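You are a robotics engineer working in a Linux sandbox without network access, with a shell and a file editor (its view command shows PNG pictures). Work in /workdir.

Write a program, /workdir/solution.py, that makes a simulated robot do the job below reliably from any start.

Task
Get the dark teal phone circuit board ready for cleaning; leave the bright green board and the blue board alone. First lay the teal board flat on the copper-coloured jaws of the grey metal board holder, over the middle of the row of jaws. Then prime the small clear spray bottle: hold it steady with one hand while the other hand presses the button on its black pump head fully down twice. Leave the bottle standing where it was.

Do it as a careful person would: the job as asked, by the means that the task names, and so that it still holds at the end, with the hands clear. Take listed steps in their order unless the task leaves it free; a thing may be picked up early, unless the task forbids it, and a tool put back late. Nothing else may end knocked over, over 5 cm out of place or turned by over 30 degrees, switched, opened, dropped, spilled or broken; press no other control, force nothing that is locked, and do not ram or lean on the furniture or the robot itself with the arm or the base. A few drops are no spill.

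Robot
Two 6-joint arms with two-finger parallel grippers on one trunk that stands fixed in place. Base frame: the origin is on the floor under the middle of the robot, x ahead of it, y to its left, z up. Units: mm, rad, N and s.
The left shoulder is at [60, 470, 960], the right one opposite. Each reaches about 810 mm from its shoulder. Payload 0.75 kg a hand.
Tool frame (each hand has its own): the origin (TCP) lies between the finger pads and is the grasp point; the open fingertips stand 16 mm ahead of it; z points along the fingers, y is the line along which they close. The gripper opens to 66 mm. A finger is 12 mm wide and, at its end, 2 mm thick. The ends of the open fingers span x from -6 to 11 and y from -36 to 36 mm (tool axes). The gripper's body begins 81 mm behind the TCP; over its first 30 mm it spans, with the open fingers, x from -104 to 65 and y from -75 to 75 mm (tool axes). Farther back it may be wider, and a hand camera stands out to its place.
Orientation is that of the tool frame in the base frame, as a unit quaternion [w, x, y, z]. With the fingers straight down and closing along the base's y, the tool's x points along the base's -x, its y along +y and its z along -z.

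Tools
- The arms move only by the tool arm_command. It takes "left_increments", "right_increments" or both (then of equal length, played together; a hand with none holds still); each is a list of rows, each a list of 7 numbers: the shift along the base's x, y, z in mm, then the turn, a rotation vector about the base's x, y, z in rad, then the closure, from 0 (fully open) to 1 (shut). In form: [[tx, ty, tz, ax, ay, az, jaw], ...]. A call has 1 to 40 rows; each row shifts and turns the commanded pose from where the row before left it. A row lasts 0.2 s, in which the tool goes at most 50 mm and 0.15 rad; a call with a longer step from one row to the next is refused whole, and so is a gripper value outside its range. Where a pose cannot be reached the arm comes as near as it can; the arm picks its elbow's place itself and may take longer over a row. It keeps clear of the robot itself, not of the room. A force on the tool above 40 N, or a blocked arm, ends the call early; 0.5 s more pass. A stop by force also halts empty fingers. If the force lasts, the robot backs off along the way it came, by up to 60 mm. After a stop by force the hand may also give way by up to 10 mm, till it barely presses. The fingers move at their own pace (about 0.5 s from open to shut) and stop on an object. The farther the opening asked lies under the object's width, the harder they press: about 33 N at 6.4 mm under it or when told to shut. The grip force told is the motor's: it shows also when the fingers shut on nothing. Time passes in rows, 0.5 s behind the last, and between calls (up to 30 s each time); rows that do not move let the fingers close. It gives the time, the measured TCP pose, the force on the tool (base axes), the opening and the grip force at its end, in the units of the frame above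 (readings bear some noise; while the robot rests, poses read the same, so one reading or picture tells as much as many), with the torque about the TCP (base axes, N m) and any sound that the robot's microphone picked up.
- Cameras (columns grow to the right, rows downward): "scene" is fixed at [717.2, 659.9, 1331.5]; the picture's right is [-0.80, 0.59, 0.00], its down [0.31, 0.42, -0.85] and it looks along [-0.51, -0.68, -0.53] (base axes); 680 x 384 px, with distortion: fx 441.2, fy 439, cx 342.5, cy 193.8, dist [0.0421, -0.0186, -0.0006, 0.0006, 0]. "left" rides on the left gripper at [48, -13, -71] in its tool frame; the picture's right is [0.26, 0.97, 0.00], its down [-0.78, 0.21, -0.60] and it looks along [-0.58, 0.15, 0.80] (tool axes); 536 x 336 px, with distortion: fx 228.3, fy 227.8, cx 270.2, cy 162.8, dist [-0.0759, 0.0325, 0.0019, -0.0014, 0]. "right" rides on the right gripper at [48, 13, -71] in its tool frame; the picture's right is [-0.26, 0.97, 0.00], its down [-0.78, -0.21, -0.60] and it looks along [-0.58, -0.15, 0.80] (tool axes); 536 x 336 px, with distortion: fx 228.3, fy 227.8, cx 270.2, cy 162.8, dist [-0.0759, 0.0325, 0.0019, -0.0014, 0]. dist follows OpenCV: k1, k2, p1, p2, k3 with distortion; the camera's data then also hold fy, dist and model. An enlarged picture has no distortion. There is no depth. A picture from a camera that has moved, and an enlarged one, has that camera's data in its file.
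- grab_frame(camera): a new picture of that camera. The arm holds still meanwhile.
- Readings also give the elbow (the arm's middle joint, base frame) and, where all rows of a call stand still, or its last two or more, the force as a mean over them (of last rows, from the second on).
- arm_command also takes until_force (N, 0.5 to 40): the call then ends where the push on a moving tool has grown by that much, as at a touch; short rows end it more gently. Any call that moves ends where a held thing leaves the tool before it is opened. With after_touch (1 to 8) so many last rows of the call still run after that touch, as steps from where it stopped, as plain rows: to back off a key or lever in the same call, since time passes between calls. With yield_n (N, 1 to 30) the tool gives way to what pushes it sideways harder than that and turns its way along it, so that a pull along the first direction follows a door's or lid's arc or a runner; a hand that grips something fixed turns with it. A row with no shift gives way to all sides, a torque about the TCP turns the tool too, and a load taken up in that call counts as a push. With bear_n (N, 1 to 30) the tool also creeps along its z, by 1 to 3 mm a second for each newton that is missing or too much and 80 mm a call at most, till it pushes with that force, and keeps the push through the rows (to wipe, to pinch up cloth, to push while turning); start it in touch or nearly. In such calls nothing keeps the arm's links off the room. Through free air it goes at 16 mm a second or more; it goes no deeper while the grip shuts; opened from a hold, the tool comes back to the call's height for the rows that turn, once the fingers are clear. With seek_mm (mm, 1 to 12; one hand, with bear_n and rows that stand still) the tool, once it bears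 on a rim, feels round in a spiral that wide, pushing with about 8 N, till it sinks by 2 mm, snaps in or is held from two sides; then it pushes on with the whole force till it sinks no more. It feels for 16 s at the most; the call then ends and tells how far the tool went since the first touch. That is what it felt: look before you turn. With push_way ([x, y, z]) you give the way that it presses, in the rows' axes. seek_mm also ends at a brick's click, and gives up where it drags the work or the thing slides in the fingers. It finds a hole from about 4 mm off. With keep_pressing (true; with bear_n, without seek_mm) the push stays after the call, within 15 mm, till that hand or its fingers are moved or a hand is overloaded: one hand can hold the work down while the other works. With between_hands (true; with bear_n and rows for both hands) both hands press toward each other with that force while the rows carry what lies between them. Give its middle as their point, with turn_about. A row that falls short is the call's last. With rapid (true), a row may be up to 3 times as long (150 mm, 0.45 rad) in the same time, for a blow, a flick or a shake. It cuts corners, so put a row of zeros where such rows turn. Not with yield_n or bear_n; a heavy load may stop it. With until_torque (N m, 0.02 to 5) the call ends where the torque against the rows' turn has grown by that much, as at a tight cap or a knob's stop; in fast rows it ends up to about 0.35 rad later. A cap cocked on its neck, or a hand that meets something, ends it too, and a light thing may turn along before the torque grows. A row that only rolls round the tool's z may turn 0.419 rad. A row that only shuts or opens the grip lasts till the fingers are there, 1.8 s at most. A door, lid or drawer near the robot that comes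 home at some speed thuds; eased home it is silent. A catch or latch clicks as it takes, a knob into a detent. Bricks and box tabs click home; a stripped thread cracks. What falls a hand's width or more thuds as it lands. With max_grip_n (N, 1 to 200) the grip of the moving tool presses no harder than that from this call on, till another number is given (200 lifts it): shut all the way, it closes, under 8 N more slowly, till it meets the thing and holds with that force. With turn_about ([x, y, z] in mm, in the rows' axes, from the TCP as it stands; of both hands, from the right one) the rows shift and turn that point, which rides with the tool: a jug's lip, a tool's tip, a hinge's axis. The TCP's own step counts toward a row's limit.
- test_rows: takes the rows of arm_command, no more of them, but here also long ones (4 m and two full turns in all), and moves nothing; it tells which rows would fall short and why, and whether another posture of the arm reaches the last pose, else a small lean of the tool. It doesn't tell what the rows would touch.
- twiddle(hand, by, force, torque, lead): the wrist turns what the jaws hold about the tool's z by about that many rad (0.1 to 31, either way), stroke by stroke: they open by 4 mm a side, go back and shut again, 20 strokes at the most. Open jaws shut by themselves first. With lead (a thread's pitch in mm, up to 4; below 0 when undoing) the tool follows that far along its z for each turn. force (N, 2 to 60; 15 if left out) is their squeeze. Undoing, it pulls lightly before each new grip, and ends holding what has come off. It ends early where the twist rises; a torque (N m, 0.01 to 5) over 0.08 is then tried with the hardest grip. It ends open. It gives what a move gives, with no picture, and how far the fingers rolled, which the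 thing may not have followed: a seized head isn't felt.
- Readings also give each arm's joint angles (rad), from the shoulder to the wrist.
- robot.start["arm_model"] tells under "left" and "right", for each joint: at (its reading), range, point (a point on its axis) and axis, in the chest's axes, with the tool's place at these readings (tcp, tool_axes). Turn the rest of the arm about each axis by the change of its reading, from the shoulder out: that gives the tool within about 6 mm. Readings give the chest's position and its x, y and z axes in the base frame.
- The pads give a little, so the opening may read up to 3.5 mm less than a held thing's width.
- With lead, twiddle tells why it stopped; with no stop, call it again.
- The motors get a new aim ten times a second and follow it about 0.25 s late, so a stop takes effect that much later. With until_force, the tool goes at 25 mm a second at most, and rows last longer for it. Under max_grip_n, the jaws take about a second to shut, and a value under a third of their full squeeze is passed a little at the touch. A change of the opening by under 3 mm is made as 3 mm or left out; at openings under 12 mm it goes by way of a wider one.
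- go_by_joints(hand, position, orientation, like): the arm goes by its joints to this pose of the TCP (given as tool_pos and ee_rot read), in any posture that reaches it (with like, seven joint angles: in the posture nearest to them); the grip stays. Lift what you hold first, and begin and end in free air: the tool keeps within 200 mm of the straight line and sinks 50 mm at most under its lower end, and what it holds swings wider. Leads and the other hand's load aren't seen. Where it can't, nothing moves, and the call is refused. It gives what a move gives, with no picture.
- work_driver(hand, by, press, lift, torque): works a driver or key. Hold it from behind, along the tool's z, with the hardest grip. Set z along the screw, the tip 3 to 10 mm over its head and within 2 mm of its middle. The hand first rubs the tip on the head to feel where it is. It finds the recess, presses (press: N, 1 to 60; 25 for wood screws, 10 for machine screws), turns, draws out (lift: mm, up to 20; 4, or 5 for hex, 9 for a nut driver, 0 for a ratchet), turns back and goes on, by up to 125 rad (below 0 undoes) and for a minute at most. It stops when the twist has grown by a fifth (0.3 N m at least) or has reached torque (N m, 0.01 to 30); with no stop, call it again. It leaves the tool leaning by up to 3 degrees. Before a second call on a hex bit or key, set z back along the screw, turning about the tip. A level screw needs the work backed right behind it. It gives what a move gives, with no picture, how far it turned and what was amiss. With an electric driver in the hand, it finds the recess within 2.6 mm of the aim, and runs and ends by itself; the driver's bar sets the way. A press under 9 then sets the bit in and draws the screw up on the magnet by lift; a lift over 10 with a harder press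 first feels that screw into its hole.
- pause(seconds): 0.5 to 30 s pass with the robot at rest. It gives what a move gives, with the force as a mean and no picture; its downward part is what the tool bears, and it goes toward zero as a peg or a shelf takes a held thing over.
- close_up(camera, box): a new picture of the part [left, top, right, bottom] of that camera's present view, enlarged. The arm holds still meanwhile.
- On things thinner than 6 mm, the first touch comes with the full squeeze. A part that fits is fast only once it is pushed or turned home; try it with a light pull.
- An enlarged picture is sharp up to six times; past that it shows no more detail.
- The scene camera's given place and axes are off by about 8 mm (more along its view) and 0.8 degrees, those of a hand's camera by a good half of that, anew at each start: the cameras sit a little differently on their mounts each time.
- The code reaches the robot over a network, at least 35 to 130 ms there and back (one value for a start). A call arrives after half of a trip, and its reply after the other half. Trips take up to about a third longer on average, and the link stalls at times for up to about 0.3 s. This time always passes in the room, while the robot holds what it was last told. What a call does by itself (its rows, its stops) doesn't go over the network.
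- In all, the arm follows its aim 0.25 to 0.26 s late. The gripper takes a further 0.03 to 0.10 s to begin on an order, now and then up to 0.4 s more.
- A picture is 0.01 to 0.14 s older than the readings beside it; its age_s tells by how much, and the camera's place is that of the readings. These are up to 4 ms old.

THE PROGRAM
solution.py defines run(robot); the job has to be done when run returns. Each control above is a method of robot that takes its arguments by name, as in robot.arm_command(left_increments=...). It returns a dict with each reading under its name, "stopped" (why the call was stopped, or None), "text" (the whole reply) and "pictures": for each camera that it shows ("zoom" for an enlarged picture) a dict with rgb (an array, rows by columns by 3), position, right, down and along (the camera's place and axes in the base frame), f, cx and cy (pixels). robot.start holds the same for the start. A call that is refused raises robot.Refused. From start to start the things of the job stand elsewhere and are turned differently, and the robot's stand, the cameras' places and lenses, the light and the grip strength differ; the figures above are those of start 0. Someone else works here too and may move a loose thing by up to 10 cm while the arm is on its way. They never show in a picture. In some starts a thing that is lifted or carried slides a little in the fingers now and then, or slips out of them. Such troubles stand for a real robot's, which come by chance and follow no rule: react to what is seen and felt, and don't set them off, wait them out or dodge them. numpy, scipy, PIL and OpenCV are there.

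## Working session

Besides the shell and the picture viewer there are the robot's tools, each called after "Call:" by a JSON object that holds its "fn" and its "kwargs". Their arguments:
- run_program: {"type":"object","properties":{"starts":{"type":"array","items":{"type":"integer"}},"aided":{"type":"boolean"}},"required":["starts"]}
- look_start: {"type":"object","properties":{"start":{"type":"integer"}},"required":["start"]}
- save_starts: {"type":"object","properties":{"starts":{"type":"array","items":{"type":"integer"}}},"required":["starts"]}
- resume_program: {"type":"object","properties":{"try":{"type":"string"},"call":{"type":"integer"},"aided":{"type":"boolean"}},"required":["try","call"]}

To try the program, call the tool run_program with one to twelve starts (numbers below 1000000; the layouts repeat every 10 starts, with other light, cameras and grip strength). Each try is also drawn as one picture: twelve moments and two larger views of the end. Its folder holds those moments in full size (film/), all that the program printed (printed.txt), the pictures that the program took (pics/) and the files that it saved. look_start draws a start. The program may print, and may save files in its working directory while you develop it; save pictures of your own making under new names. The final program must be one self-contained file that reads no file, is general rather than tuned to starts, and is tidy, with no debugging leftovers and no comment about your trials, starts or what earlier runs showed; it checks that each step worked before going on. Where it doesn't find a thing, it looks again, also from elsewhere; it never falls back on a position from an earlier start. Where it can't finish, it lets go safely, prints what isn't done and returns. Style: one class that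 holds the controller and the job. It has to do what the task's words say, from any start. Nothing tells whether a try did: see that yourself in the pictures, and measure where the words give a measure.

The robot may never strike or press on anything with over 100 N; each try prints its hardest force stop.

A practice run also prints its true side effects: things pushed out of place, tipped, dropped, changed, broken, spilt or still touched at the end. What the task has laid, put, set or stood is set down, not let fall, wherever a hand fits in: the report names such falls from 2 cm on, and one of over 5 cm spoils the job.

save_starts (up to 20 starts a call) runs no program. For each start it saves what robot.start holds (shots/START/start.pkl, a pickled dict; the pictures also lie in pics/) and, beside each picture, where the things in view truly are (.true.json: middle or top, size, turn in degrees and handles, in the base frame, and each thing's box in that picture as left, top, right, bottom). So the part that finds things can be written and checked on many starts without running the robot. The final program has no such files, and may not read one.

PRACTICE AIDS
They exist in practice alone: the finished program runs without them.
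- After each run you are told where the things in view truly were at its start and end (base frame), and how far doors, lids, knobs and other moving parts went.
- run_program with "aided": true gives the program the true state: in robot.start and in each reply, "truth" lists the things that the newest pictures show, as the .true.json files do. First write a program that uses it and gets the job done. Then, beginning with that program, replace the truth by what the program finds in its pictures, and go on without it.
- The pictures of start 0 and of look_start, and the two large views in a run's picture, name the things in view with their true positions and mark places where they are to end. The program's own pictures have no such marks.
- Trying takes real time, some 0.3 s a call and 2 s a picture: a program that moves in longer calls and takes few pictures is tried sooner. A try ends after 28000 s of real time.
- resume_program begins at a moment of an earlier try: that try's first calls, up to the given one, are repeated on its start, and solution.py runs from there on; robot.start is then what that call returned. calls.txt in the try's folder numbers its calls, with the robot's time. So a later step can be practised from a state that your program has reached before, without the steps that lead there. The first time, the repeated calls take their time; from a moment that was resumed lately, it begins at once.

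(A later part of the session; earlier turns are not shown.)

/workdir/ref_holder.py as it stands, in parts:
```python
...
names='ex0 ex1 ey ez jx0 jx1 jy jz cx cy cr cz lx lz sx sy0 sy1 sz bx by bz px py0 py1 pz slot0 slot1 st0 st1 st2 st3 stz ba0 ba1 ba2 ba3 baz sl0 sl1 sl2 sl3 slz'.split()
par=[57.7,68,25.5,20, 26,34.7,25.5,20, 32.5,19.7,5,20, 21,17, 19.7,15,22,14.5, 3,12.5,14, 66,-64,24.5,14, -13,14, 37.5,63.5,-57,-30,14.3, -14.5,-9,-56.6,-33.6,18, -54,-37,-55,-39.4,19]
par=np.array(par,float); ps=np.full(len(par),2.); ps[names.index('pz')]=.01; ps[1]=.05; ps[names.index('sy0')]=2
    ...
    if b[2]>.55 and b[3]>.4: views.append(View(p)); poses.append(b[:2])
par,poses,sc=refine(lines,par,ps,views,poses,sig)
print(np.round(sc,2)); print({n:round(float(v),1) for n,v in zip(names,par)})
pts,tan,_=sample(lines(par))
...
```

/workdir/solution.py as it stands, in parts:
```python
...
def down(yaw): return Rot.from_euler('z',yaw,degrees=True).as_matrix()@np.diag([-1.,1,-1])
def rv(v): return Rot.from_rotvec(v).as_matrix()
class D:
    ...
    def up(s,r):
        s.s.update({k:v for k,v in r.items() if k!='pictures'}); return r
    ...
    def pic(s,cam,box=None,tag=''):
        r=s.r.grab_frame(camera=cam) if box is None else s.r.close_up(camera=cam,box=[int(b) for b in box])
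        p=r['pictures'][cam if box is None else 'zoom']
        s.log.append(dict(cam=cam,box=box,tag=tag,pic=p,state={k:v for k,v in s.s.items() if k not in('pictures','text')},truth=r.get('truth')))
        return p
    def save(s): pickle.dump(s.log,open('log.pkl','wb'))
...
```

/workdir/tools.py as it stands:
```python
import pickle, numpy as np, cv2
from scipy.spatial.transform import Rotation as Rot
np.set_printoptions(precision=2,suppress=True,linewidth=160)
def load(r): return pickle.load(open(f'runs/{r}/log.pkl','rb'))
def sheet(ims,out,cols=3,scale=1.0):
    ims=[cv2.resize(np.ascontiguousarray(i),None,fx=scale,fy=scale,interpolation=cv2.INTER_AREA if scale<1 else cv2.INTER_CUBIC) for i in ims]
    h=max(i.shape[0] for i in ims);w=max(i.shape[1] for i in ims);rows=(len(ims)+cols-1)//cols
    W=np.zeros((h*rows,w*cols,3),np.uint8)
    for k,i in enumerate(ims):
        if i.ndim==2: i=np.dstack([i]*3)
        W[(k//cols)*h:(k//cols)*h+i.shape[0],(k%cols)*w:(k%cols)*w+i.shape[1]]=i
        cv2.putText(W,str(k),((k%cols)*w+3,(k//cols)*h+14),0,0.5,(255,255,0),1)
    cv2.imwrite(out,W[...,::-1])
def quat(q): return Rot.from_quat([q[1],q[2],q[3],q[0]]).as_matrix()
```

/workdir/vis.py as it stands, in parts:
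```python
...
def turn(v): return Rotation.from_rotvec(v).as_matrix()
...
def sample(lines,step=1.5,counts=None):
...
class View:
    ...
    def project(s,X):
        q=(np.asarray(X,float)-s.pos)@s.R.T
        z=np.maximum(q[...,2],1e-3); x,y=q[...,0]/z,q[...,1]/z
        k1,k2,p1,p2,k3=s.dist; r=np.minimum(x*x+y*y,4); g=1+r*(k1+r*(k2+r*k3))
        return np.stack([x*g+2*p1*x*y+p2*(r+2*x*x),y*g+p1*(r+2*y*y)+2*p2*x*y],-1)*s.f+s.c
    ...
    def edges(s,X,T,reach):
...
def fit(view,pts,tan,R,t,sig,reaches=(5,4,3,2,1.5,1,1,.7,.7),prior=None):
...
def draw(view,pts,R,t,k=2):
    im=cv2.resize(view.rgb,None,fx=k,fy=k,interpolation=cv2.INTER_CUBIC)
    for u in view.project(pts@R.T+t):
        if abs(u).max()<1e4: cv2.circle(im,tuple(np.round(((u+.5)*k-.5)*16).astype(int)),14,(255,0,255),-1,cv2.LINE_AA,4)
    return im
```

View /workdir/pics/a.png

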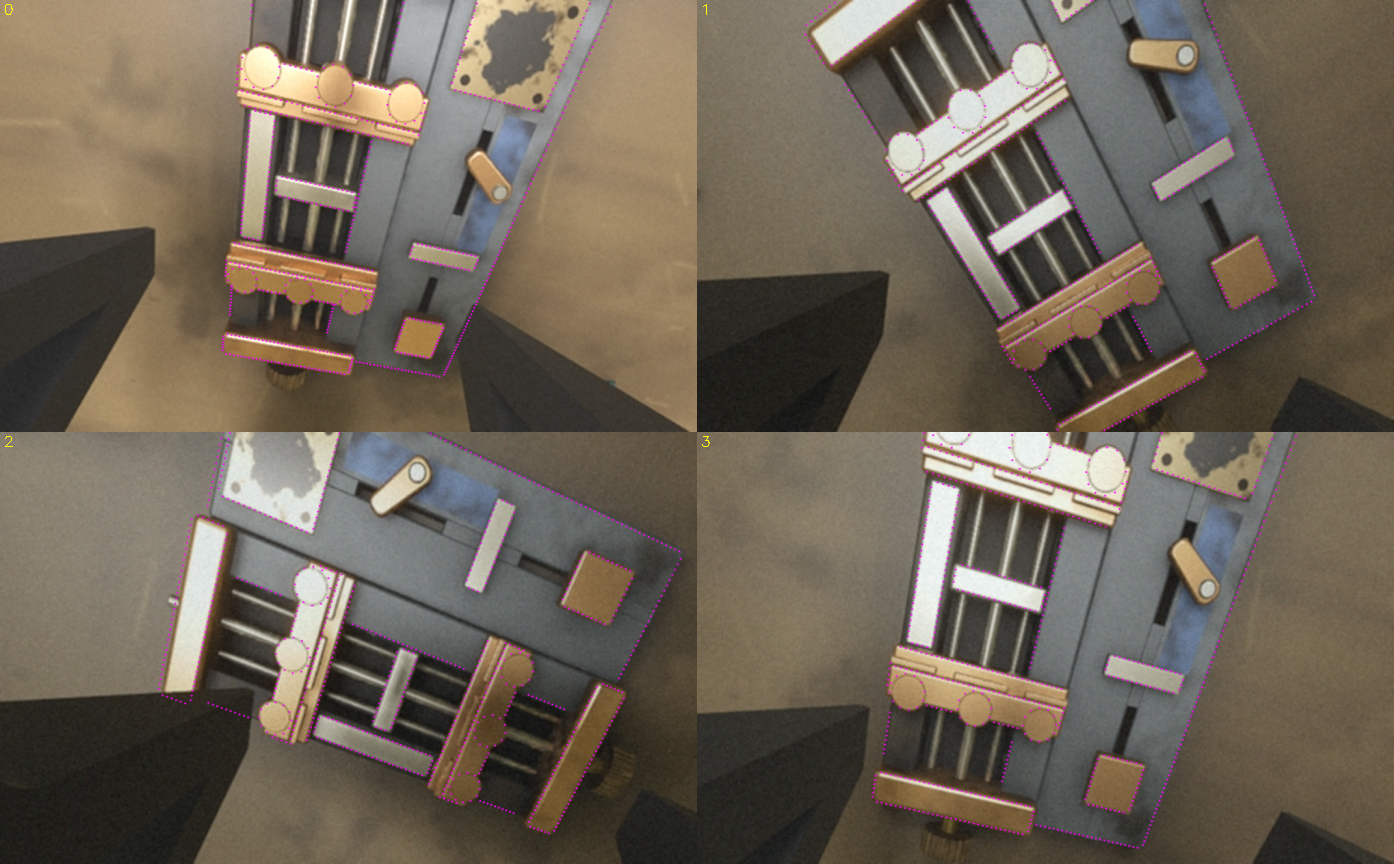

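```bash
cd /workdir; python3 - <<'EOF'
s=open('ref_holder.py').read()
a=s.index('par=[57.7'); b=s.index('\n',a)
s=s[:a]+"par=list({'ex0': 58.2, 'ex1': 68.0, 'ey': 25.3, 'ez': 21.2, 'jx0': 26.0, 'jx1': 34.5, 'jy': 25.4, 'jz': 23.2, 'cx': 32.2, 'cy': 19.8, 'cr': 5.2, 'cz': 23.2, 'lx': 21.4, 'lz': 18.9, 'sx': 20.0, 'sy0': 15.4, 'sy1': 22.6, 'sz': 15.6, 'bx': 3.1, 'by': 12.7, 'bz': 15.9, 'px': 66.7, 'py0': -66.4, 'py1': 24.7, 'pz': 14.0, 'slot0': -13.7, 'slot1': 14.0, 'st0': 37.2, 'st1': 64.6, 'st2': -60.4, 'st3': -32.2, 'stz': 14.6, 'ba0': -14.6, 'ba1': -8.9, 'ba2': -58.9, 'ba3': -35.4, 'baz': 17.3, 'sl0': -53.8, 'sl1': -37.2, 'sl2': -55.9, 'sl3': -40.7, 'slz': 19.6}.values())"+s[b:]
s=s.replace("rounds","rounds").replace("views,poses,sig)\nprint","views,poses,sig,rounds=(1.5,1,1,1,.7,.7,.7,.7,.7,.7,.5,.5),verbose=False)\nprint")
open('ref_holder.py','w').write(s)
EOF
rm hp.pkl; python3 ref_holder.py
cat > kin.py <<'EOF'
from tools import *
def fk(m,q):
    R=np.eye(3); t=np.zeros(3)
    for p,a,q0,qi in zip(m['point'],m['axis'],m['at'],q):
        a=np.array(a,float); p=np.array(p,float)
        if not a.any(): continue
        Ri=Rot.from_rotvec(a/np.linalg.norm(a)*(qi-q0)).as_matrix()
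        t=t+R@(p-Ri@p); R=R@Ri
    return R@np.array(m['tcp'])+t+[0,0,960], R@np.array(m['tool_axes']).T
if __name__=='__main__':
    for r in ('004_start1','004_start5'):
        L=load(r); m=L[0]['state']['arm_model']['left']
        for e in L[3::6]:
            s=e['state']; p,R=fk(m,s['left_joint angles'])
            print(p-s['left_tool_pos'],np.degrees(Rot.from_matrix(R@quat(s['left_ee_rot']).T).as_rotvec()),s['left_joint angles'])
EOF
python3 kin.py
```

```text
003_start0 0.58 0.82 [-7.7   2.29  3.66] [ 0.51 -0.42]
003_start0 0.64 0.78 [-6.03  2.55  3.41] [0.86 0.3 ]
003_start0 0.55 0.88 [ 2.01 -1.05  1.61] [ 0.48 -0.15]
003_start0 0.55 0.84 [ 2.28 -0.53  2.3 ] [ 0.25 -0.27]
003_start0 0.79 0.84 [5.39 6.81 3.16] [0.89 0.15]
003_start0 0.68 0.78 [5.69 7.81 2.21] [ 0.76 -0.94]
004_start1 0.74 1.0 [-9.36  3.75 -3.73] [-0.9 -0.1]
004_start1 0.79 0.77 [-5.05  3.65 -3.37] [-0.65 -0.96]
004_start1 0.82 0.79 [-4.64 10.46 -2.26] [-1.27 -1.21]
004_start1 0.81 0.83 [-7.75 11.98 -2.45] [-1.51 -1.12]
004_start1 0.81 0.85 [-7.23 12.74 -2.56] [-1.59 -1.15]
004_start1 0.73 0.91 [-3.06 17.41 -1.88] [-2.11 -1.18]
004_start1 0.66 1.0 [ 6.56 15.77 -1.49] [-1.06 -1.2 ]
004_start5 0.72 1.0 [-11.55  -1.68  -1.49] [-1.25  0.07]
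004_start5 0.79 0.62 [  2.45 -12.65   8.6 ] [-2.02  0.45]
004_start5 0.84 0.67 [  1.64 -14.22   9.02] [-2.02  1.1 ]
004_start5 0.84 0.67 [  1.49 -13.91   8.98] [-2.07  1.07]
004_start5 0.8 0.65 [  0.08 -13.73  10.68] [-3.16  2.42]
004_start5 0.4 0.74 [ 2.57 -8.83 -3.29] [-0.37 -4.33]
004_start5 0.62 0.79 [-2.31 -8.75  6.8 ] [-1.22 -1.67]
[0.63 0.66 0.6  0.59 0.77 0.74 0.77 0.84 0.83 0.81 0.81 0.76 0.68 0.74 0.88 0.87 0.86 0.74 0.72]
{'ex0': 58.3, 'ex1': 68.0, 'ey': 25.6, 'ez': 21.6, 'jx0': 26.3, 'jx1': 34.8, 'jy': 25.5, 'jz': 23.7, 'cx': 32.3, 'cy': 19.6, 'cr': 5.2, 'cz': 23.9, 'lx': 21.4, 'lz': 19.2, 'sx': 20.1, 'sy0': 15.8, 'sy1': 23.1, 'sz': 15.6, 'bx': 2.9, 'by': 13.4, 'bz': 14.9, 'px': 66.5, 'py0': -66.5, 'py1': 25.2, 'pz': 14.0, 'slot0': -13.6, 'slot1': 14.0, 'st0': 37.7, 'st1': 64.5, 'st2': -61.4, 'st3': -32.5, 'stz': 14.5, 'ba0': -14.6, 'ba1': -9.0, 'ba2': -59.3, 'ba3': -35.5, 'baz': 16.8, 'sl0': -53.8, 'sl1': -37.3, 'sl2': -55.9, 'sl3': -40.7, 'slz': 19.7}
[0.34 0.26 0.05] [-0.03  0.    0.07] [0.492, 0.709, 0.0, 1.326, 0.003, 1.15, -2.124]
[-0.17 -0.53  0.22] [-0.02 -0.08 -0.05] [0.646, 0.897, 0.0, 1.035, -0.298, 1.405, -1.023]
[0.25 0.04 0.27] [ 0.09 -0.07  0.04] [0.461, 0.768, 0.0, 1.279, 0.0, 1.112, 0.447]
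[0.31 0.26 0.2 ] [-0.07 -0.07  0.04] [0.293, 0.836, 0.0, 1.155, 0.305, 1.29, 1.061]
[-0.17  0.23 -0.42] [ 0.12 -0.    0.04] [0.74, 0.742, 0.0, 1.07, 0.098, 1.25, 2.278]
[-0.17 -0.04 -0.39] [ 0.09  0.05 -0.07] [0.728, 1.18, 0.0, 0.234, 0.136, 1.803, 1.093]
[-0.04 -0.53  0.21] [-0.04 -0.05 -0.01] [0.543, 0.541, 0.0, 1.635, 0.002, 1.005, -2.077]
[0.09 0.2  0.22] [-0.   -0.09  0.01] [0.55, 0.6, 0.0, 1.604, -0.34, 1.114, -1.014]
[-0.01  0.74 -0.07] [ 0.05 -0.02  0.07] [0.326, 0.553, 0.0, 1.679, 0.007, 0.942, 0.314]
[-0.27  0.15 -0.36] [-0.06  0.04  0.08] [0.136, 0.644, 0.0, 1.527, 0.316, 1.176, 0.853]
[-0.22  0.35 -0.59] [ 0.07 -0.    0.09] [0.674, 0.939, 0.0, 0.707, 0.12, 1.405, 2.231]
[-0.1   0.25 -0.36] [0.09 0.08 0.06] [0.665, 1.162, 0.0, 0.309, 0.154, 1.662, 1.777]
```

```bash
cd /workdir; python3 - <<'EOF'
from tools import *
from vis import *
L=[e for e in load('003_start0') if e['tag']=='fingz']
ims=[]
for e in L[0:5:2]:
    s=e['state']; v=View(e['pic']); R=quat(s['left_ee_rot']); p=np.array(s['left_tool_pos']); w=s['left_grip_width']
    print((v.pos-p)@R,(v.R@R).round(3).tolist(),w)
    im=cv2.resize((255*(v.rgb/255.)**0.55).astype(np.uint8),None,fx=1.5,fy=1.5,interpolation=cv2.INTER_CUBIC)
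    for sg in(-1,1):
        for x in(-6,0,6,11):
            u=(v.project(p+R@[x,sg*w/2,16])+.5)*1.5; cv2.circle(im,tuple(u.astype(int)),2,(255,0,0),-1)
    ims.append(im)
d=pickle.load(open('shots/1/start.pkl','rb')); ims.append(cv2.resize((255*(d['pictures']['right']['rgb']/255.)**0.55).astype(np.uint8),None,fx=1.5,fy=1.5))
sheet(ims,'pics/a.png',2)
EOF
```

```text
[ 48.77 -11.73 -72.32] [[0.257, 0.966, 0.001], [-0.774, 0.207, -0.598], [-0.578, 0.153, 0.802]] 65.9
[ 48.88 -12.03 -72.52] [[0.258, 0.966, 0.002], [-0.775, 0.208, -0.596], [-0.576, 0.153, 0.803]] 33.0
[ 48.57 -12.01 -72.33] [[0.258, 0.966, 0.0], [-0.776, 0.207, -0.596], [-0.576, 0.154, 0.803]] 0.0
```

View /workdir/pics/a.png

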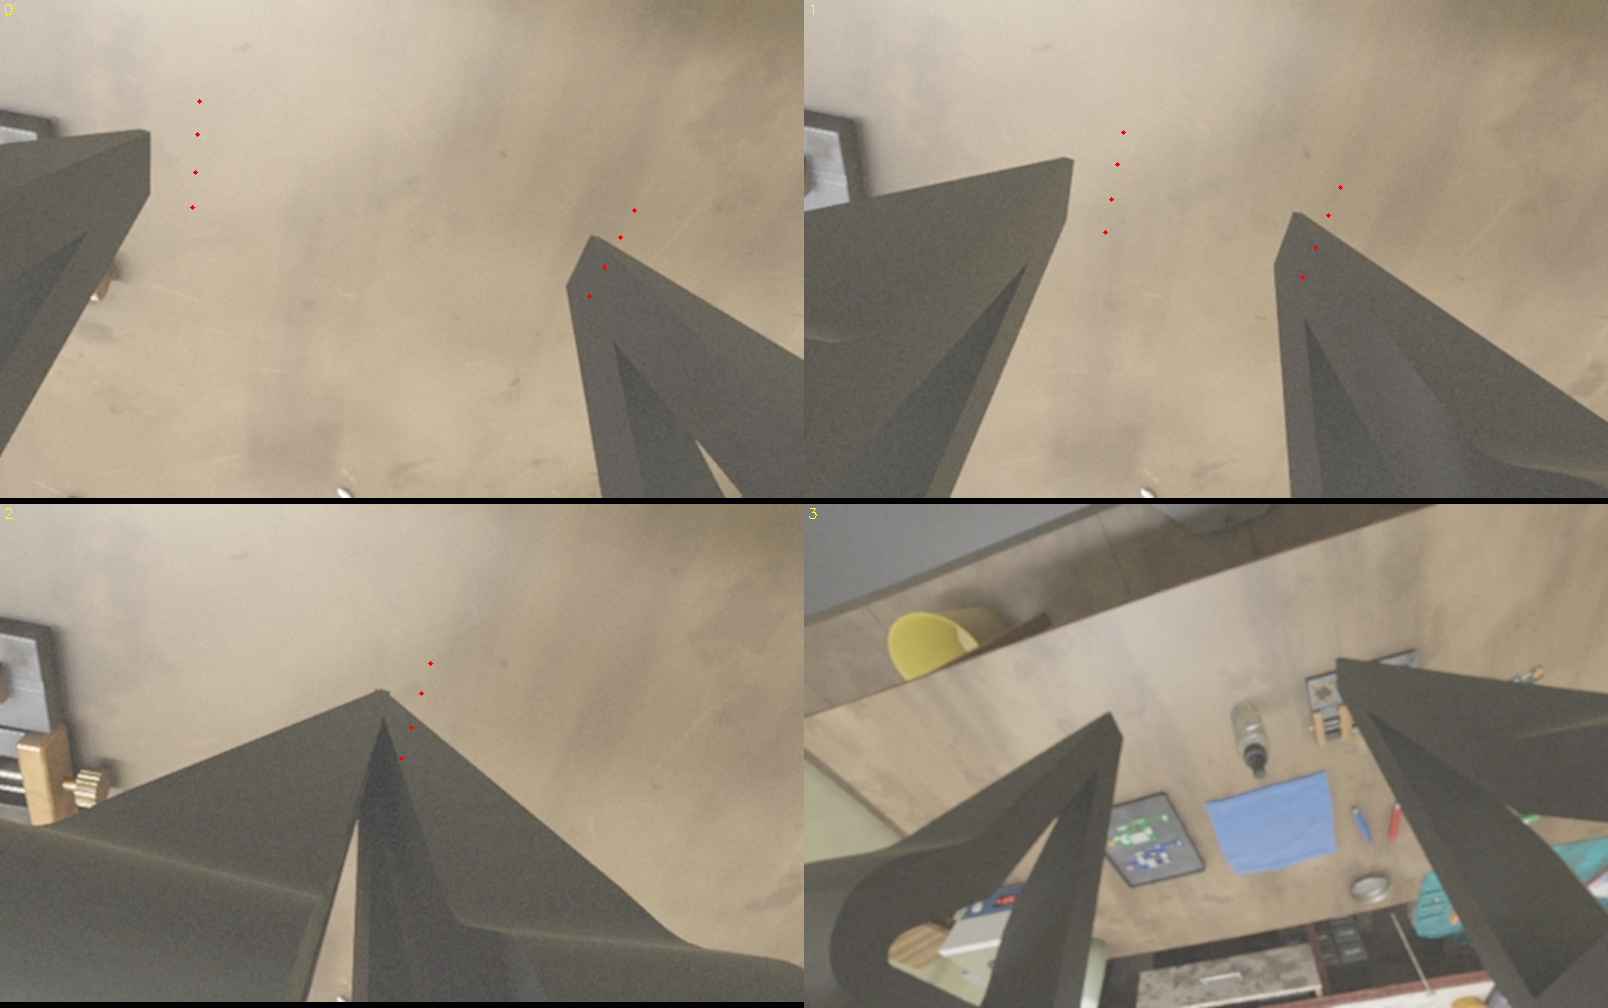

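```bash
cd /workdir; cat > ref_finger.py <<'EOF'
from refine import *
import refine as RF
# finger: tip +x corner, tip -x corner, outer edge, inner edge ; y measured outward from the inner face
names='xa xb zt th ox oy ix iy ux uy'.split()
par0=np.array([5,-5,16,1.3, 9,14, -9,0, 9,0.])
def flines(p,w):
    xa,xb,zt,th,ox,oy,ix,iy,ux,uy=p; L=[]
    for s in(-1,1):
        h=w/2
        L+=[[(ox,s*(h+oy),zt-25),(xa,s*(h+th),zt),(xa,s*h,zt),(xb,s*h,zt),(ix,s*(h+iy),zt-25)]]
    return L
items=[]
for s in range(20):
    d=pickle.load(open(f'shots/{s}/start.pkl','rb'))
    for h in('left','right'):
        v=View(d['pictures'][h]); R=quat(d[h+'_ee_rot']); p=np.array(d[h+'_tool_pos'])
        items.append((h,s,v,R,p,d[h+'_grip_width']))
for h in('left','right'):
    C=np.array([(v.pos-p)@R for hh,s,v,R,p,w in items if hh==h]); print(h,C.mean(0),C.std(0))
    A=Rot.from_matrix([v.R@R for hh,s,v,R,p,w in items if hh==h]); print(A.mean().as_matrix().round(4).tolist(),np.degrees((A.mean().inv()*A).as_rotvec()).std(0))
# hand-picked corners of run 003 (1.5x pictures), triangulated over the openings
L=[e for e in load('003_start0') if e['tag']=='fingz']
obs={('L','a'):[(150,132),(1073.5-804,160)],('L','b'):[(150,194),(1066-804,219)],('R','a'):[(592,236),(1294-804,212)],('R','b'):[(566.5,287),(1274-804,265)]}
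for (f,c),uv in obs.items():
    A=[];b=[]
    for e,u in zip(L[0:3:2],uv):
        s=e['state']; v=View(e['pic']); R=quat(s['left_ee_rot']); w=s['left_grip_width']
        d=np.r_[(np.array(u)/1.5-.5-v.c)/v.f,1]@v.R@R; d/=np.linalg.norm(d); o=(v.pos-s['left_tool_pos'])@R-np.array([0,(-1 if f=='L' else 1)*w/2,0])
        M=np.eye(3)-np.outer(d,d); A.append(M); b.append(M@o)
    print(f,c,np.linalg.solve(sum(A),sum(b)))
EOF
python3 ref_finger.py
```

```text
left [ 48.63 -11.93 -72.35] [0.14 0.17 0.22]
[[0.2561, 0.9666, -0.0003], [-0.776, 0.2054, -0.5964], [-0.5764, 0.153, 0.8027]] [0.07 0.05 0.07]
right [ 47.98  11.84 -70.05] [0.19 0.13 0.16]
[[-0.256, 0.9667, 0.0004], [-0.7758, -0.2052, -0.5966], [-0.5767, -0.1531, 0.8025]] [0.09 0.08 0.07]
L a [ 5.3  -6.28 15.1 ]
L b [-4.91 -6.2  15.42]
R a [ 7.32 -6.49 11.62]
R b [-2.52 -6.41 11.88]
```

```bash
cd /workdir; cat > ref_finger2.py <<'EOF'
from tools import *
from vis import *
from scipy.optimize import least_squares
names='xa th ox oy ix iy gap'.split()
par=np.array([5,1.3, 9,12, -9,0,0.])
def flines(p,w):
    xa,th,ox,oy,ix,iy,gap=p; L=[]; zt=16
    for s in(-1,1):
        h=w/2+gap
        L+=[[(ox,s*(h+oy),zt-25),(xa,s*(h+th),zt),(xa,s*h,zt),(-xa,s*h,zt),(ix,s*(h+iy),zt-25)]]
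    return L
groups=[]
L=[e for e in load('003_start0') if e['tag']=='fingz'][:4]
groups.append(('left','z',[(View(e['pic']),quat(e['state']['left_ee_rot']),np.array(e['state']['left_tool_pos']),e['state']['left_grip_width']) for e in L]))
for s in range(20):
    d=pickle.load(open(f'shots/{s}/start.pkl','rb'))
    for h in('left','right'):
        groups.append((h,s,[(View(d['pictures'][h]),quat(d[h+'_ee_rot']),np.array(d[h+'_tool_pos']),d[h+'_grip_width'])]))
CAM={'left':([48.63,-11.93,-72.35],[[0.2561, 0.9666, -0.0003], [-0.776, 0.2054, -0.5964], [-0.5764, 0.153, 0.8027]]),'right':([47.98,11.84,-70.05],[[-0.256, 0.9667, 0.0004], [-0.7758, -0.2052, -0.5966], [-0.5767, -0.1531, 0.8025]])}
for h,s,G in groups:
    for v,R,p,w in G: v.pos=np.array(CAM[h][0]); v.R=Rot.from_matrix(CAM[h][1]).as_matrix()
sig=np.array([.005,.005,.005,4,4,4])
X=[]
for h,s,G in groups:
    v,_,_,w=G[0]; pts,tan,_=sample(flines(par,w),0.7)
    C=[fit(v,pts,tan,np.eye(3),np.array([dx,dy,0.]),sig,(4,3,2,1.5,1,1),prior=(np.eye(3),np.zeros(3))) for dx in(-4,0,4) for dy in(-6,-2,2,6)]
    b=max(C,key=lambda c:c[2]); X.append(np.r_[Rot.from_matrix(b[0]).as_rotvec(),b[1]])
X=np.array(X); _,_,cs=sample(flines(par,66),0.7)
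for mm in (2,1.5,1,1,.7,.5,.5):
    obs=[]
    for (h,s,G),x in zip(groups,X):
        for v,_,_,w in G:
            pts,tan,_=sample(flines(par,w),counts=cs); R=turn(x[:3])
            obs.append(v.edges(pts@R.T+x[3:],tan@R.T,max(1.5,mm*v.f[0]/100)))
    def res(z):
        p=z[:7]; X=z[7:].reshape(-1,6); r=[]; k=0
        for (h,s,G),x in zip(groups,X):
            for v,_,_,w in G:
                pts=sample(flines(p,w),counts=cs)[0]; q,n,ww=obs[k]; k+=1
                r.append(((q-v.project(pts@turn(x[:3]).T+x[3:]))*n).sum(1)*ww/0.4)
        return np.concatenate(r+[((X-np.r_[0,0,0,X[:,3:].mean(0)])/sig).ravel()*.7,(p-[5,1.3,9,12,-9,0,0])/[3,1,5,5,5,.05,.05]])
    z=np.r_[par,X.ravel()]
    from scipy.sparse import lil_matrix
    for _ in range(2):
        r=res(z); n=sum(cs); J=np.zeros((len(r),len(z)))
        for j in range(7): e=np.zeros(len(z)); e[j]=1e-3; J[:,j]=(res(z+e)-r)/1e-3
        own=np.concatenate([np.full(n*len(G),k) for k,(h,s,G) in enumerate(groups)]); m=len(own)
        for j in range(6):
            e=np.zeros(len(z)); e[7+j::6]=1e-4; d=(res(z+e)-r)/1e-4
            J[np.arange(m),7+6*own+j]=d[:m]
            N=len(groups); J[m+j:m+6*N:6,7+j::6]=(np.eye(N)-(1/N if j>2 else 0))/sig[j]*.7
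        W=np.ones(len(r)); W[:m]=1/np.sqrt(1+(r[:m]/(2*mm))**2)
        z=z-np.linalg.solve((J*W[:,None]).T@(J*W[:,None]),(J*W[:,None]).T@(r*W))
    par=z[:7]; X=z[7:].reshape(-1,6); print(mm,par,np.median(abs(r[:m]))*.4)
for h in('left','right'):
    Y=np.array([x for (hh,s,G),x in zip(groups,X) if hh==h]); print(h,Y[:,3:].mean(0),Y[:,3:].std(0),abs(Y[:,3:]).max(0),np.degrees(Y[:,:3]).mean(0),np.degrees(Y[:,:3]).std(0))
print(X[0],X[1])
ims=[]
for k in (0,5,8,17):
    v,_,_,w=groups[k][2][0]; ims.append(draw(v,sample(flines(par,w),1.5)[0],turn(X[k,:3]),X[k,3:]))
sheet(ims,'pics/a.png',2,.65)
EOF
time python3 ref_finger2.py
```

```text
2 [  4.91   1.57  10.17  11.44 -11.79   1.32   0.08] 0.10651316424182995
1.5 [  4.95   1.59  10.41  10.8  -12.05   1.45   0.17] 0.08889436756686016
1 [  4.95   1.55  10.49  10.6  -11.81   1.33   0.19] 0.08071227087745819
1 [  4.95   1.55  10.49  10.63 -11.8    1.33   0.18] 0.08042430345427516
0.7 [  4.95   1.52  10.59  10.39 -11.51   1.18   0.2 ] 0.0792062635147772
0.5 [  4.95   1.51  10.7   10.08 -11.23   1.03   0.2 ] 0.07834966089692155
0.5 [  4.95   1.51  10.69  10.09 -11.2    1.01   0.18] 0.07907701222845176
left [ 3.13 -0.12  0.08] [2.87 3.99 4.48] [8.16 8.78 7.85] [-0.63 -0.06 -0.29] [0.39 0.37 0.21]
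right [ 3.87 -0.5   1.15] [3.24 2.92 4.73] [ 7.69  8.05 11.81] [0.88 0.11 0.25] [0.48 0.27 0.71]
[-0.   -0.02 -0.    1.04 -5.83 -1.5 ] [ 0.   -0.01 -0.    1.17 -5.91 -1.98]
real	0m8.366s
user	0m9.715s
sys	0m0.248s
```

View /workdir/pics/a.png

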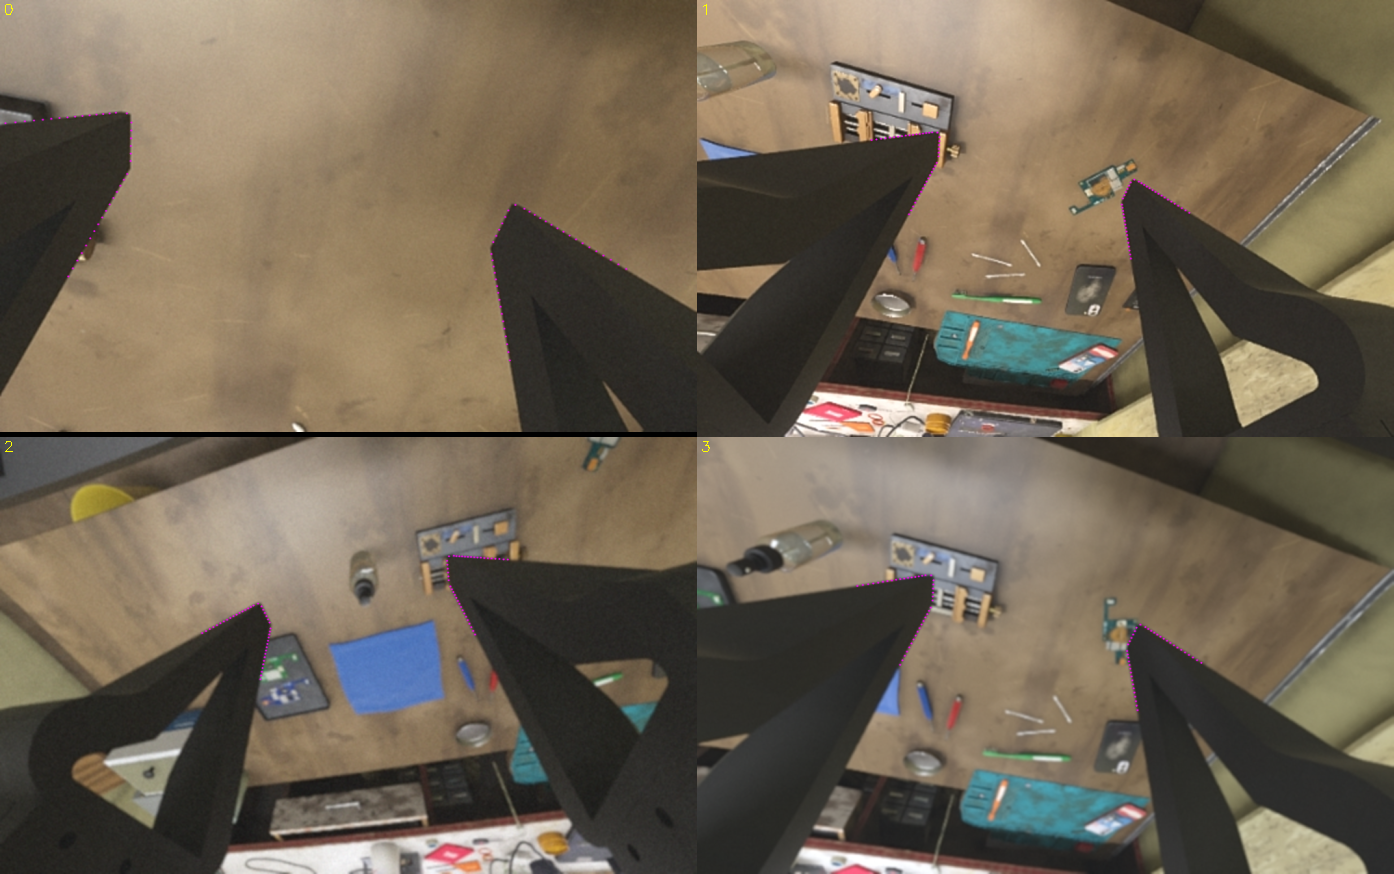

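```bash
cd /workdir; cat devlib.txt > solution.py; cat >> solution.py <<'EOF'
import builtins
def run(robot):
    global print
    print=lambda *a:None
    d=D(robot); rec=[]
    def go(h,p,R=None,**kw):
        d.go(h,p,R,**kw); rec.append((h,d.cmd[h],{k:v for k,v in d.s.items() if k not in('pictures','text','truth')}))
    go('right',[250,-330,1050])
    go('left',[450,250,860],down(90)@rv([0,np.radians(20),0]))
    p=np.array([450,250,860.]); R=d.cmd['left'][1]
    for ax in (2,0,1):
        for st in [-6]*2+[6]*8+[-6]*6:
            p=p+np.eye(3)[ax]*st; go('left',p,hold=0)
    for ax in (0,1,2):
        for st in [1]*4+[-1]*6+[1]*2:
            R=rv(np.eye(3)[ax]*np.radians(st))@R; go('left',p,R,hold=0)
    for k in range(4):
        d.up(robot.pause(seconds=2)); rec.append(('left',d.cmd['left'],{k:v for k,v in d.s.items() if k not in('pictures','text','truth')}))
    rng=np.random.default_rng(0)
    for k in range(14):
        go('left',p+rng.uniform(-50,50,3)+[-30,-60,20],rv(rng.uniform(-.15,.15,3))@R,hold=1)
    for jaw in (0,.15,.3,.45,.6,.75,.9):
        for h in('left','right'):
            d.go(h,d.cmd[h][0],jaw=jaw,hold=2)
            d.pic(h,[130,50,410,225],tag='fingz')
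    pickle.dump(rec,open('rec.pkl','wb')); d.save()
EOF
```

```text
(no output)
```

Call:
{"fn": "run_program", "kwargs": {"starts": [2,3,4]}}

```text
start 2: the program ran to its end; ended at 127 s after 132 calls; force stops 0; side effects: none; picture: runs/005_start2/film.png
truly, at the start (base frame, mm): phone mainboard middle [523.0, 337.0, 742.0], turned 141.0 degrees; board holder jaws top [521.0, 50.0, 760.0], turned -90.0 degrees; small spray bottle middle [480.0, -100.0, 792.0], turned -90.0 degrees; spray button middle [480.0, -100.0, 865.0], slid to -0.0 (shut 0.0, open 4.0); spray pump head middle [480.0, -100.0, 800.0], turned -90.0 degrees; chip clamp slider middle [473.0, 95.0, 757.0], slid to 0.0 (shut 0.0, open 20.0); holder screw knob middle [521.0, 93.0, 751.0], turned to 0.0 degrees (shut -480.0, open 1920.0); chip clamp lever middle [469.0, 33.0, 757.0], turned to 0.0 degrees (shut 0.0, open 80.0); left holder jaw middle [521.0, 79.0, 757.0], slid to 0.0 (shut -4.0, open 16.0); circuit board holder middle [501.0, 50.0, 752.0], turned -90.0 degrees; right holder jaw middle [521.0, 21.0, 757.0], slid to -0.0 (shut -4.0, open 16.0); cotton swab middle [688.0, 279.0, 742.0], turned -138.0 degrees
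truly, at the end (base frame, mm): phone mainboard middle [523.0, 337.0, 742.0], turned 141.0 degrees; board holder jaws top [521.0, 50.0, 760.0], turned -90.0 degrees; small spray bottle middle [480.0, -100.0, 792.0], turned -90.0 degrees; spray button middle [480.0, -100.0, 865.0], slid to -0.0 (shut 0.0, open 4.0); chip clamp slider middle [473.0, 95.0, 757.0], slid to 0.0 (shut 0.0, open 20.0); holder screw knob middle [521.0, 93.0, 751.0], turned to 0.0 degrees (shut -480.0, open 1920.0); left holder jaw middle [521.0, 79.0, 757.0], slid to 0.0 (shut -4.0, open 16.0); circuit board holder middle [501.0, 50.0, 752.0], turned -90.0 degrees; chip clamp lever middle [469.0, 33.0, 757.0], turned to 0.0 degrees (shut 0.0, open 80.0); right holder jaw middle [521.0, 21.0, 757.0], slid to -0.0 (shut -4.0, open 16.0); spray pump head middle [480.0, -100.0, 800.0], turned -90.0 degrees; cotton swab middle [688.0, 279.0, 742.0], turned -138.0 degrees; cotton swab middle [726.0, 218.0, 742.0], turned -96.0 degrees; cross precision screwdriver middle [771.0, 90.0, 746.0], turned -6.0 degrees; cotton swab middle [762.0, 250.0, 742.0], turned -66.0 degrees; flat precision screwdriver middle [756.0, 44.0, 746.0], turned 14.0 degrees
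truly, parts that move: spray button slides from 0 (shut) to 4 (open) mm: -0 at the start, -0 to -0 on the way, -0 at the end; chip clamp slider slides from 0 (shut) to 20 (open) mm: 0 at the start, 0 to 0 on the way, 0 at the end; holder screw knob turns from -480 (shut) to 1920 (open) degrees: 0 at the start, 0 to 0 on the way, 0 at the end; chip clamp lever turns from 0 (shut) to 80 (open) degrees: 0 at the start, 0 to 0 on the way, 0 at the end; left holder jaw slides from -4 (shut) to 16 (open) mm: 0 at the start, 0 to 0 on the way, 0 at the end; right holder jaw slides from -4 (shut) to 16 (open) mm: -0 at the start, -0 to -0 on the way, -0 at the end

start 3: the program ran to its end; ended at 118 s after 132 calls; force stops 0; side effects: none; picture: runs/005_start3/film.png
truly, at the start (base frame, mm): phone mainboard middle [275.0, 228.0, 742.0], turned -24.0 degrees; board holder jaws top [421.0, 50.0, 760.0], turned -90.0 degrees; small spray bottle middle [380.0, -100.0, 792.0], turned -90.0 degrees; spray button middle [380.0, -100.0, 865.0], slid to -0.0 (shut 0.0, open 4.0); spray pump head middle [380.0, -100.0, 800.0], turned -90.0 degrees; chip clamp slider middle [373.0, 95.0, 757.0], slid to 0.0 (shut 0.0, open 20.0); chip clamp lever middle [369.0, 33.0, 757.0], turned to 0.0 degrees (shut 0.0, open 80.0); left holder jaw middle [421.0, 79.0, 757.0], slid to 0.0 (shut -4.0, open 16.0); circuit board holder middle [401.0, 50.0, 752.0], turned -90.0 degrees; holder screw knob middle [421.0, 93.0, 751.0], turned to 0.0 degrees (shut -480.0, open 1920.0); right holder jaw middle [421.0, 21.0, 757.0], slid to -0.0 (shut -4.0, open 16.0)
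truly, at the end (base frame, mm): phone mainboard middle [275.0, 228.0, 742.0], turned -24.0 degrees; board holder jaws top [421.0, 50.0, 760.0], turned -90.0 degrees; small spray bottle middle [380.0, -100.0, 792.0], turned -90.0 degrees; spray button middle [380.0, -100.0, 865.0], slid to -0.0 (shut 0.0, open 4.0); holder screw knob middle [421.0, 93.0, 751.0], turned to 0.0 degrees (shut -480.0, open 1920.0); left holder jaw middle [421.0, 79.0, 757.0], slid to 0.0 (shut -4.0, open 16.0); chip clamp slider middle [373.0, 95.0, 757.0], slid to 0.0 (shut 0.0, open 20.0); circuit board holder middle [401.0, 50.0, 752.0], turned -90.0 degrees; cotton swab middle [588.0, 279.0, 742.0], turned -138.0 degrees; right holder jaw middle [421.0, 21.0, 757.0], slid to -0.0 (shut -4.0, open 16.0); cotton swab middle [626.0, 218.0, 742.0], turned -96.0 degrees; chip clamp lever middle [369.0, 33.0, 757.0], turned to 0.0 degrees (shut 0.0, open 80.0); cross precision screwdriver middle [671.0, 90.0, 746.0], turned -6.0 degrees; cotton swab middle [662.0, 250.0, 742.0], turned -66.0 degrees; flat precision screwdriver middle [656.0, 44.0, 746.0], turned 14.0 degrees; spray pump head middle [380.0, -100.0, 800.0], turned -90.0 degrees
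truly, parts that move: spray button slides from 0 (shut) to 4 (open) mm: -0 at the start, -0 to -0 on the way, -0 at the end; chip clamp slider slides from 0 (shut) to 20 (open) mm: 0 at the start, 0 to 0 on the way, 0 at the end; chip clamp lever turns from 0 (shut) to 80 (open) degrees: 0 at the start, 0 to 0 on the way, 0 at the end; left holder jaw slides from -4 (shut) to 16 (open) mm: 0 at the start, 0 to 0 on the way, 0 at the end; holder screw knob turns from -480 (shut) to 1920 (open) degrees: 0 at the start, 0 to 0 on the way, 0 at the end; right holder jaw slides from -4 (shut) to 16 (open) mm: -0 at the start, -0 to -0 on the way, -0 at the end

start 4: the program ran to its end; ended at 120 s after 132 calls; force stops 0; side effects: none; picture: runs/005_start4/film.png
truly, at the start (base frame, mm): phone mainboard middle [307.0, 281.0, 742.0], turned 178.0 degrees; board holder jaws top [421.0, 50.0, 760.0], turned -90.0 degrees; small spray bottle middle [380.0, -100.0, 792.0], turned -90.0 degrees; spray button middle [380.0, -100.0, 865.0], slid to -0.0 (shut 0.0, open 4.0); spray pump head middle [380.0, -100.0, 800.0], turned -90.0 degrees; chip clamp slider middle [373.0, 96.0, 757.0], slid to 0.0 (shut 0.0, open 20.0); chip clamp lever middle [369.0, 33.0, 757.0], turned to 0.0 degrees (shut 0.0, open 80.0); left holder jaw middle [421.0, 79.0, 757.0], slid to 0.0 (shut -4.0, open 16.0); holder screw knob middle [421.0, 93.0, 751.0], turned to 0.0 degrees (shut -480.0, open 1920.0); circuit board holder middle [401.0, 50.0, 752.0], turned -90.0 degrees; right holder jaw middle [421.0, 21.0, 757.0], slid to -0.0 (shut -4.0, open 16.0)
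truly, at the end (base frame, mm): phone mainboard middle [307.0, 281.0, 742.0], turned 178.0 degrees; board holder jaws top [421.0, 50.0, 760.0], turned -90.0 degrees; small spray bottle middle [380.0, -100.0, 792.0], turned -90.0 degrees; spray button middle [380.0, -100.0, 865.0], slid to -0.0 (shut 0.0, open 4.0); holder screw knob middle [421.0, 93.0, 751.0], turned to 0.0 degrees (shut -480.0, open 1920.0); left holder jaw middle [421.0, 79.0, 757.0], slid to 0.0 (shut -4.0, open 16.0); chip clamp slider middle [373.0, 96.0, 757.0], slid to 0.0 (shut 0.0, open 20.0); circuit board holder middle [401.0, 50.0, 752.0], turned -90.0 degrees; cotton swab middle [588.0, 280.0, 742.0], turned -138.0 degrees; right holder jaw middle [421.0, 21.0, 757.0], slid to -0.0 (shut -4.0, open 16.0); cotton swab middle [626.0, 218.0, 742.0], turned -96.0 degrees; chip clamp lever middle [369.0, 33.0, 757.0], turned to 0.0 degrees (shut 0.0, open 80.0); cotton swab middle [661.0, 250.0, 742.0], turned -66.0 degrees; cross precision screwdriver middle [671.0, 90.0, 746.0], turned -6.0 degrees; flat precision screwdriver middle [656.0, 44.0, 746.0], turned 14.0 degrees; spray pump head middle [380.0, -100.0, 800.0], turned -90.0 degrees
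truly, parts that move: spray button slides from 0 (shut) to 4 (open) mm: -0 at the start, -0 to -0 on the way, -0 at the end; chip clamp slider slides from 0 (shut) to 20 (open) mm: 0 at the start, 0 to 0 on the way, 0 at the end; chip clamp lever turns from 0 (shut) to 80 (open) degrees: 0 at the start, 0 to 0 on the way, 0 at the end; left holder jaw slides from -4 (shut) to 16 (open) mm: 0 at the start, 0 to 0 on the way, 0 at the end; holder screw knob turns from -480 (shut) to 1920 (open) degrees: 0 at the start, 0 to 0 on the way, 0 at the end; right holder jaw slides from -4 (shut) to 16 (open) mm: -0 at the start, -0 to -0 on the way, -0 at the end
```

```bash
cd /workdir; cat > ana_fric.py <<'EOF'
from kin import *
IDX=[0,1,3,4,5,6]
def jac(m,q):
    p,R=fk(m,q); J=[]
    for i in IDX:
        d=np.array(q,float); d[i]+=1e-5; p2,R2=fk(m,d); J.append(np.r_[p2-p,Rot.from_matrix(R2@R.T).as_rotvec()]/1e-5)
    return np.array(J).T
def ik(m,q,p,R):
    q=np.array(q,float)
    for _ in range(8):
        p0,R0=fk(m,q); q[IDX]+=np.linalg.solve(jac(m,q),np.r_[p-p0,Rot.from_matrix(R@R0.T).as_rotvec()])
    return q
def plot(series,W=1500,H=150):
    im=np.full((H*len(series),W,3),255,np.uint8)
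    for k,S in enumerate(series):
        lo=min(s.min() for s in S); hi=max(s.max() for s in S)
        for s,c in zip(S,[(255,0,0),(0,0,255),(0,160,0)]):
            P=np.c_[np.linspace(60,W-10,len(s)),k*H+H-8-(s-lo)/(hi-lo)*(H-16)].astype(int)
            cv2.polylines(im,[P],False,c,1,cv2.LINE_AA)
            for p in P: cv2.circle(im,tuple(p),2,c,-1)
        cv2.putText(im,'%.1f'%hi,(0,k*H+14),0,.45,0);cv2.putText(im,'%.1f'%lo,(0,k*H+H-4),0,.45,0); cv2.line(im,(0,k*H),(W,k*H),0)
    return im
if __name__=='__main__':
  for r in ('005_start2','005_start3','005_start4'):
    rec=[x for x in pickle.load(open(f'runs/{r}/rec.pkl','rb')) if x[0]=='left']; m=rec[0][2]['arm_model']['left']
    Q=np.array([s['left_joint angles'] for h,c,s in rec]); C=np.array([ik(m,s['left_joint angles'],*c) for h,c,s in rec])
    T=np.array([(jac(m,s['left_joint angles']).T@np.r_[np.array(s['left_contact_force'])/1000,s['left_ft_torque']]) for h,c,s in rec])
    E=(C-Q)[:,IDX]
    for j in range(6):
        a=np.polyfit(E[:,j],T[:,j],1); print(r,j,'kp,off',a,'res',np.std(T[:,j]-np.polyval(a,E[:,j])).round(3),'e range mrad',np.percentile(E[:,j],[3,97])*1e3)
    if r=='005_start2': cv2.imwrite('pics/a.png',plot([[C[:88,i]*1e3,Q[:88,i]*1e3] for i in IDX]))
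EOF
python3 ana_fric.py
```

```text
005_start2 0 kp,off [-79.31  -0.7 ] res 0.731 e range mrad [-14.2  -2.6]
005_start2 1 kp,off [-44.12   0.42] res 1.686 e range mrad [-24.22  15.52]
005_start2 2 kp,off [-393.75    0.05] res 2.165 e range mrad [-12.74  15.82]
005_start2 3 kp,off [18.28 -0.61] res 0.371 e range mrad [22.8 45.9]
005_start2 4 kp,off [49.52  0.25] res 2.16 e range mrad [-17.49   2.26]
005_start2 5 kp,off [ 0.2 -0. ] res 0.051 e range mrad [-47.98 -24.01]
005_start3 0 kp,off [-75.85  -0.48] res 0.768 e range mrad [-9.92 -0.01]
005_start3 1 kp,off [-44.33   0.59] res 1.628 e range mrad [-17.66  21.48]
005_start3 2 kp,off [-373.7    -3.82] res 2.193 e range mrad [-24.52   2.  ]
005_start3 3 kp,off [22.92 -0.58] res 0.346 e range mrad [16.83 35.83]
005_start3 4 kp,off [55.53 -0.29] res 2.133 e range mrad [-10.01  11.43]
005_start3 5 kp,off [1.82 0.03] res 0.058 e range mrad [-35.85 -16.18]
005_start4 0 kp,off [-80.2   -0.62] res 0.769 e range mrad [-12.36  -2.79]
005_start4 1 kp,off [-45.63   0.75] res 1.731 e range mrad [-21.56  23.67]
005_start4 2 kp,off [-396.11   -4.07] res 2.027 e range mrad [-25.92   2.67]
005_start4 3 kp,off [20.81 -0.57] res 0.363 e range mrad [17.67 36.44]
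005_start4 4 kp,off [53.98 -0.13] res 2.227 e range mrad [-8.82 10.01]
005_start4 5 kp,off [-0.16 -0.02] res 0.055 e range mrad [-38.93 -18.37]
```

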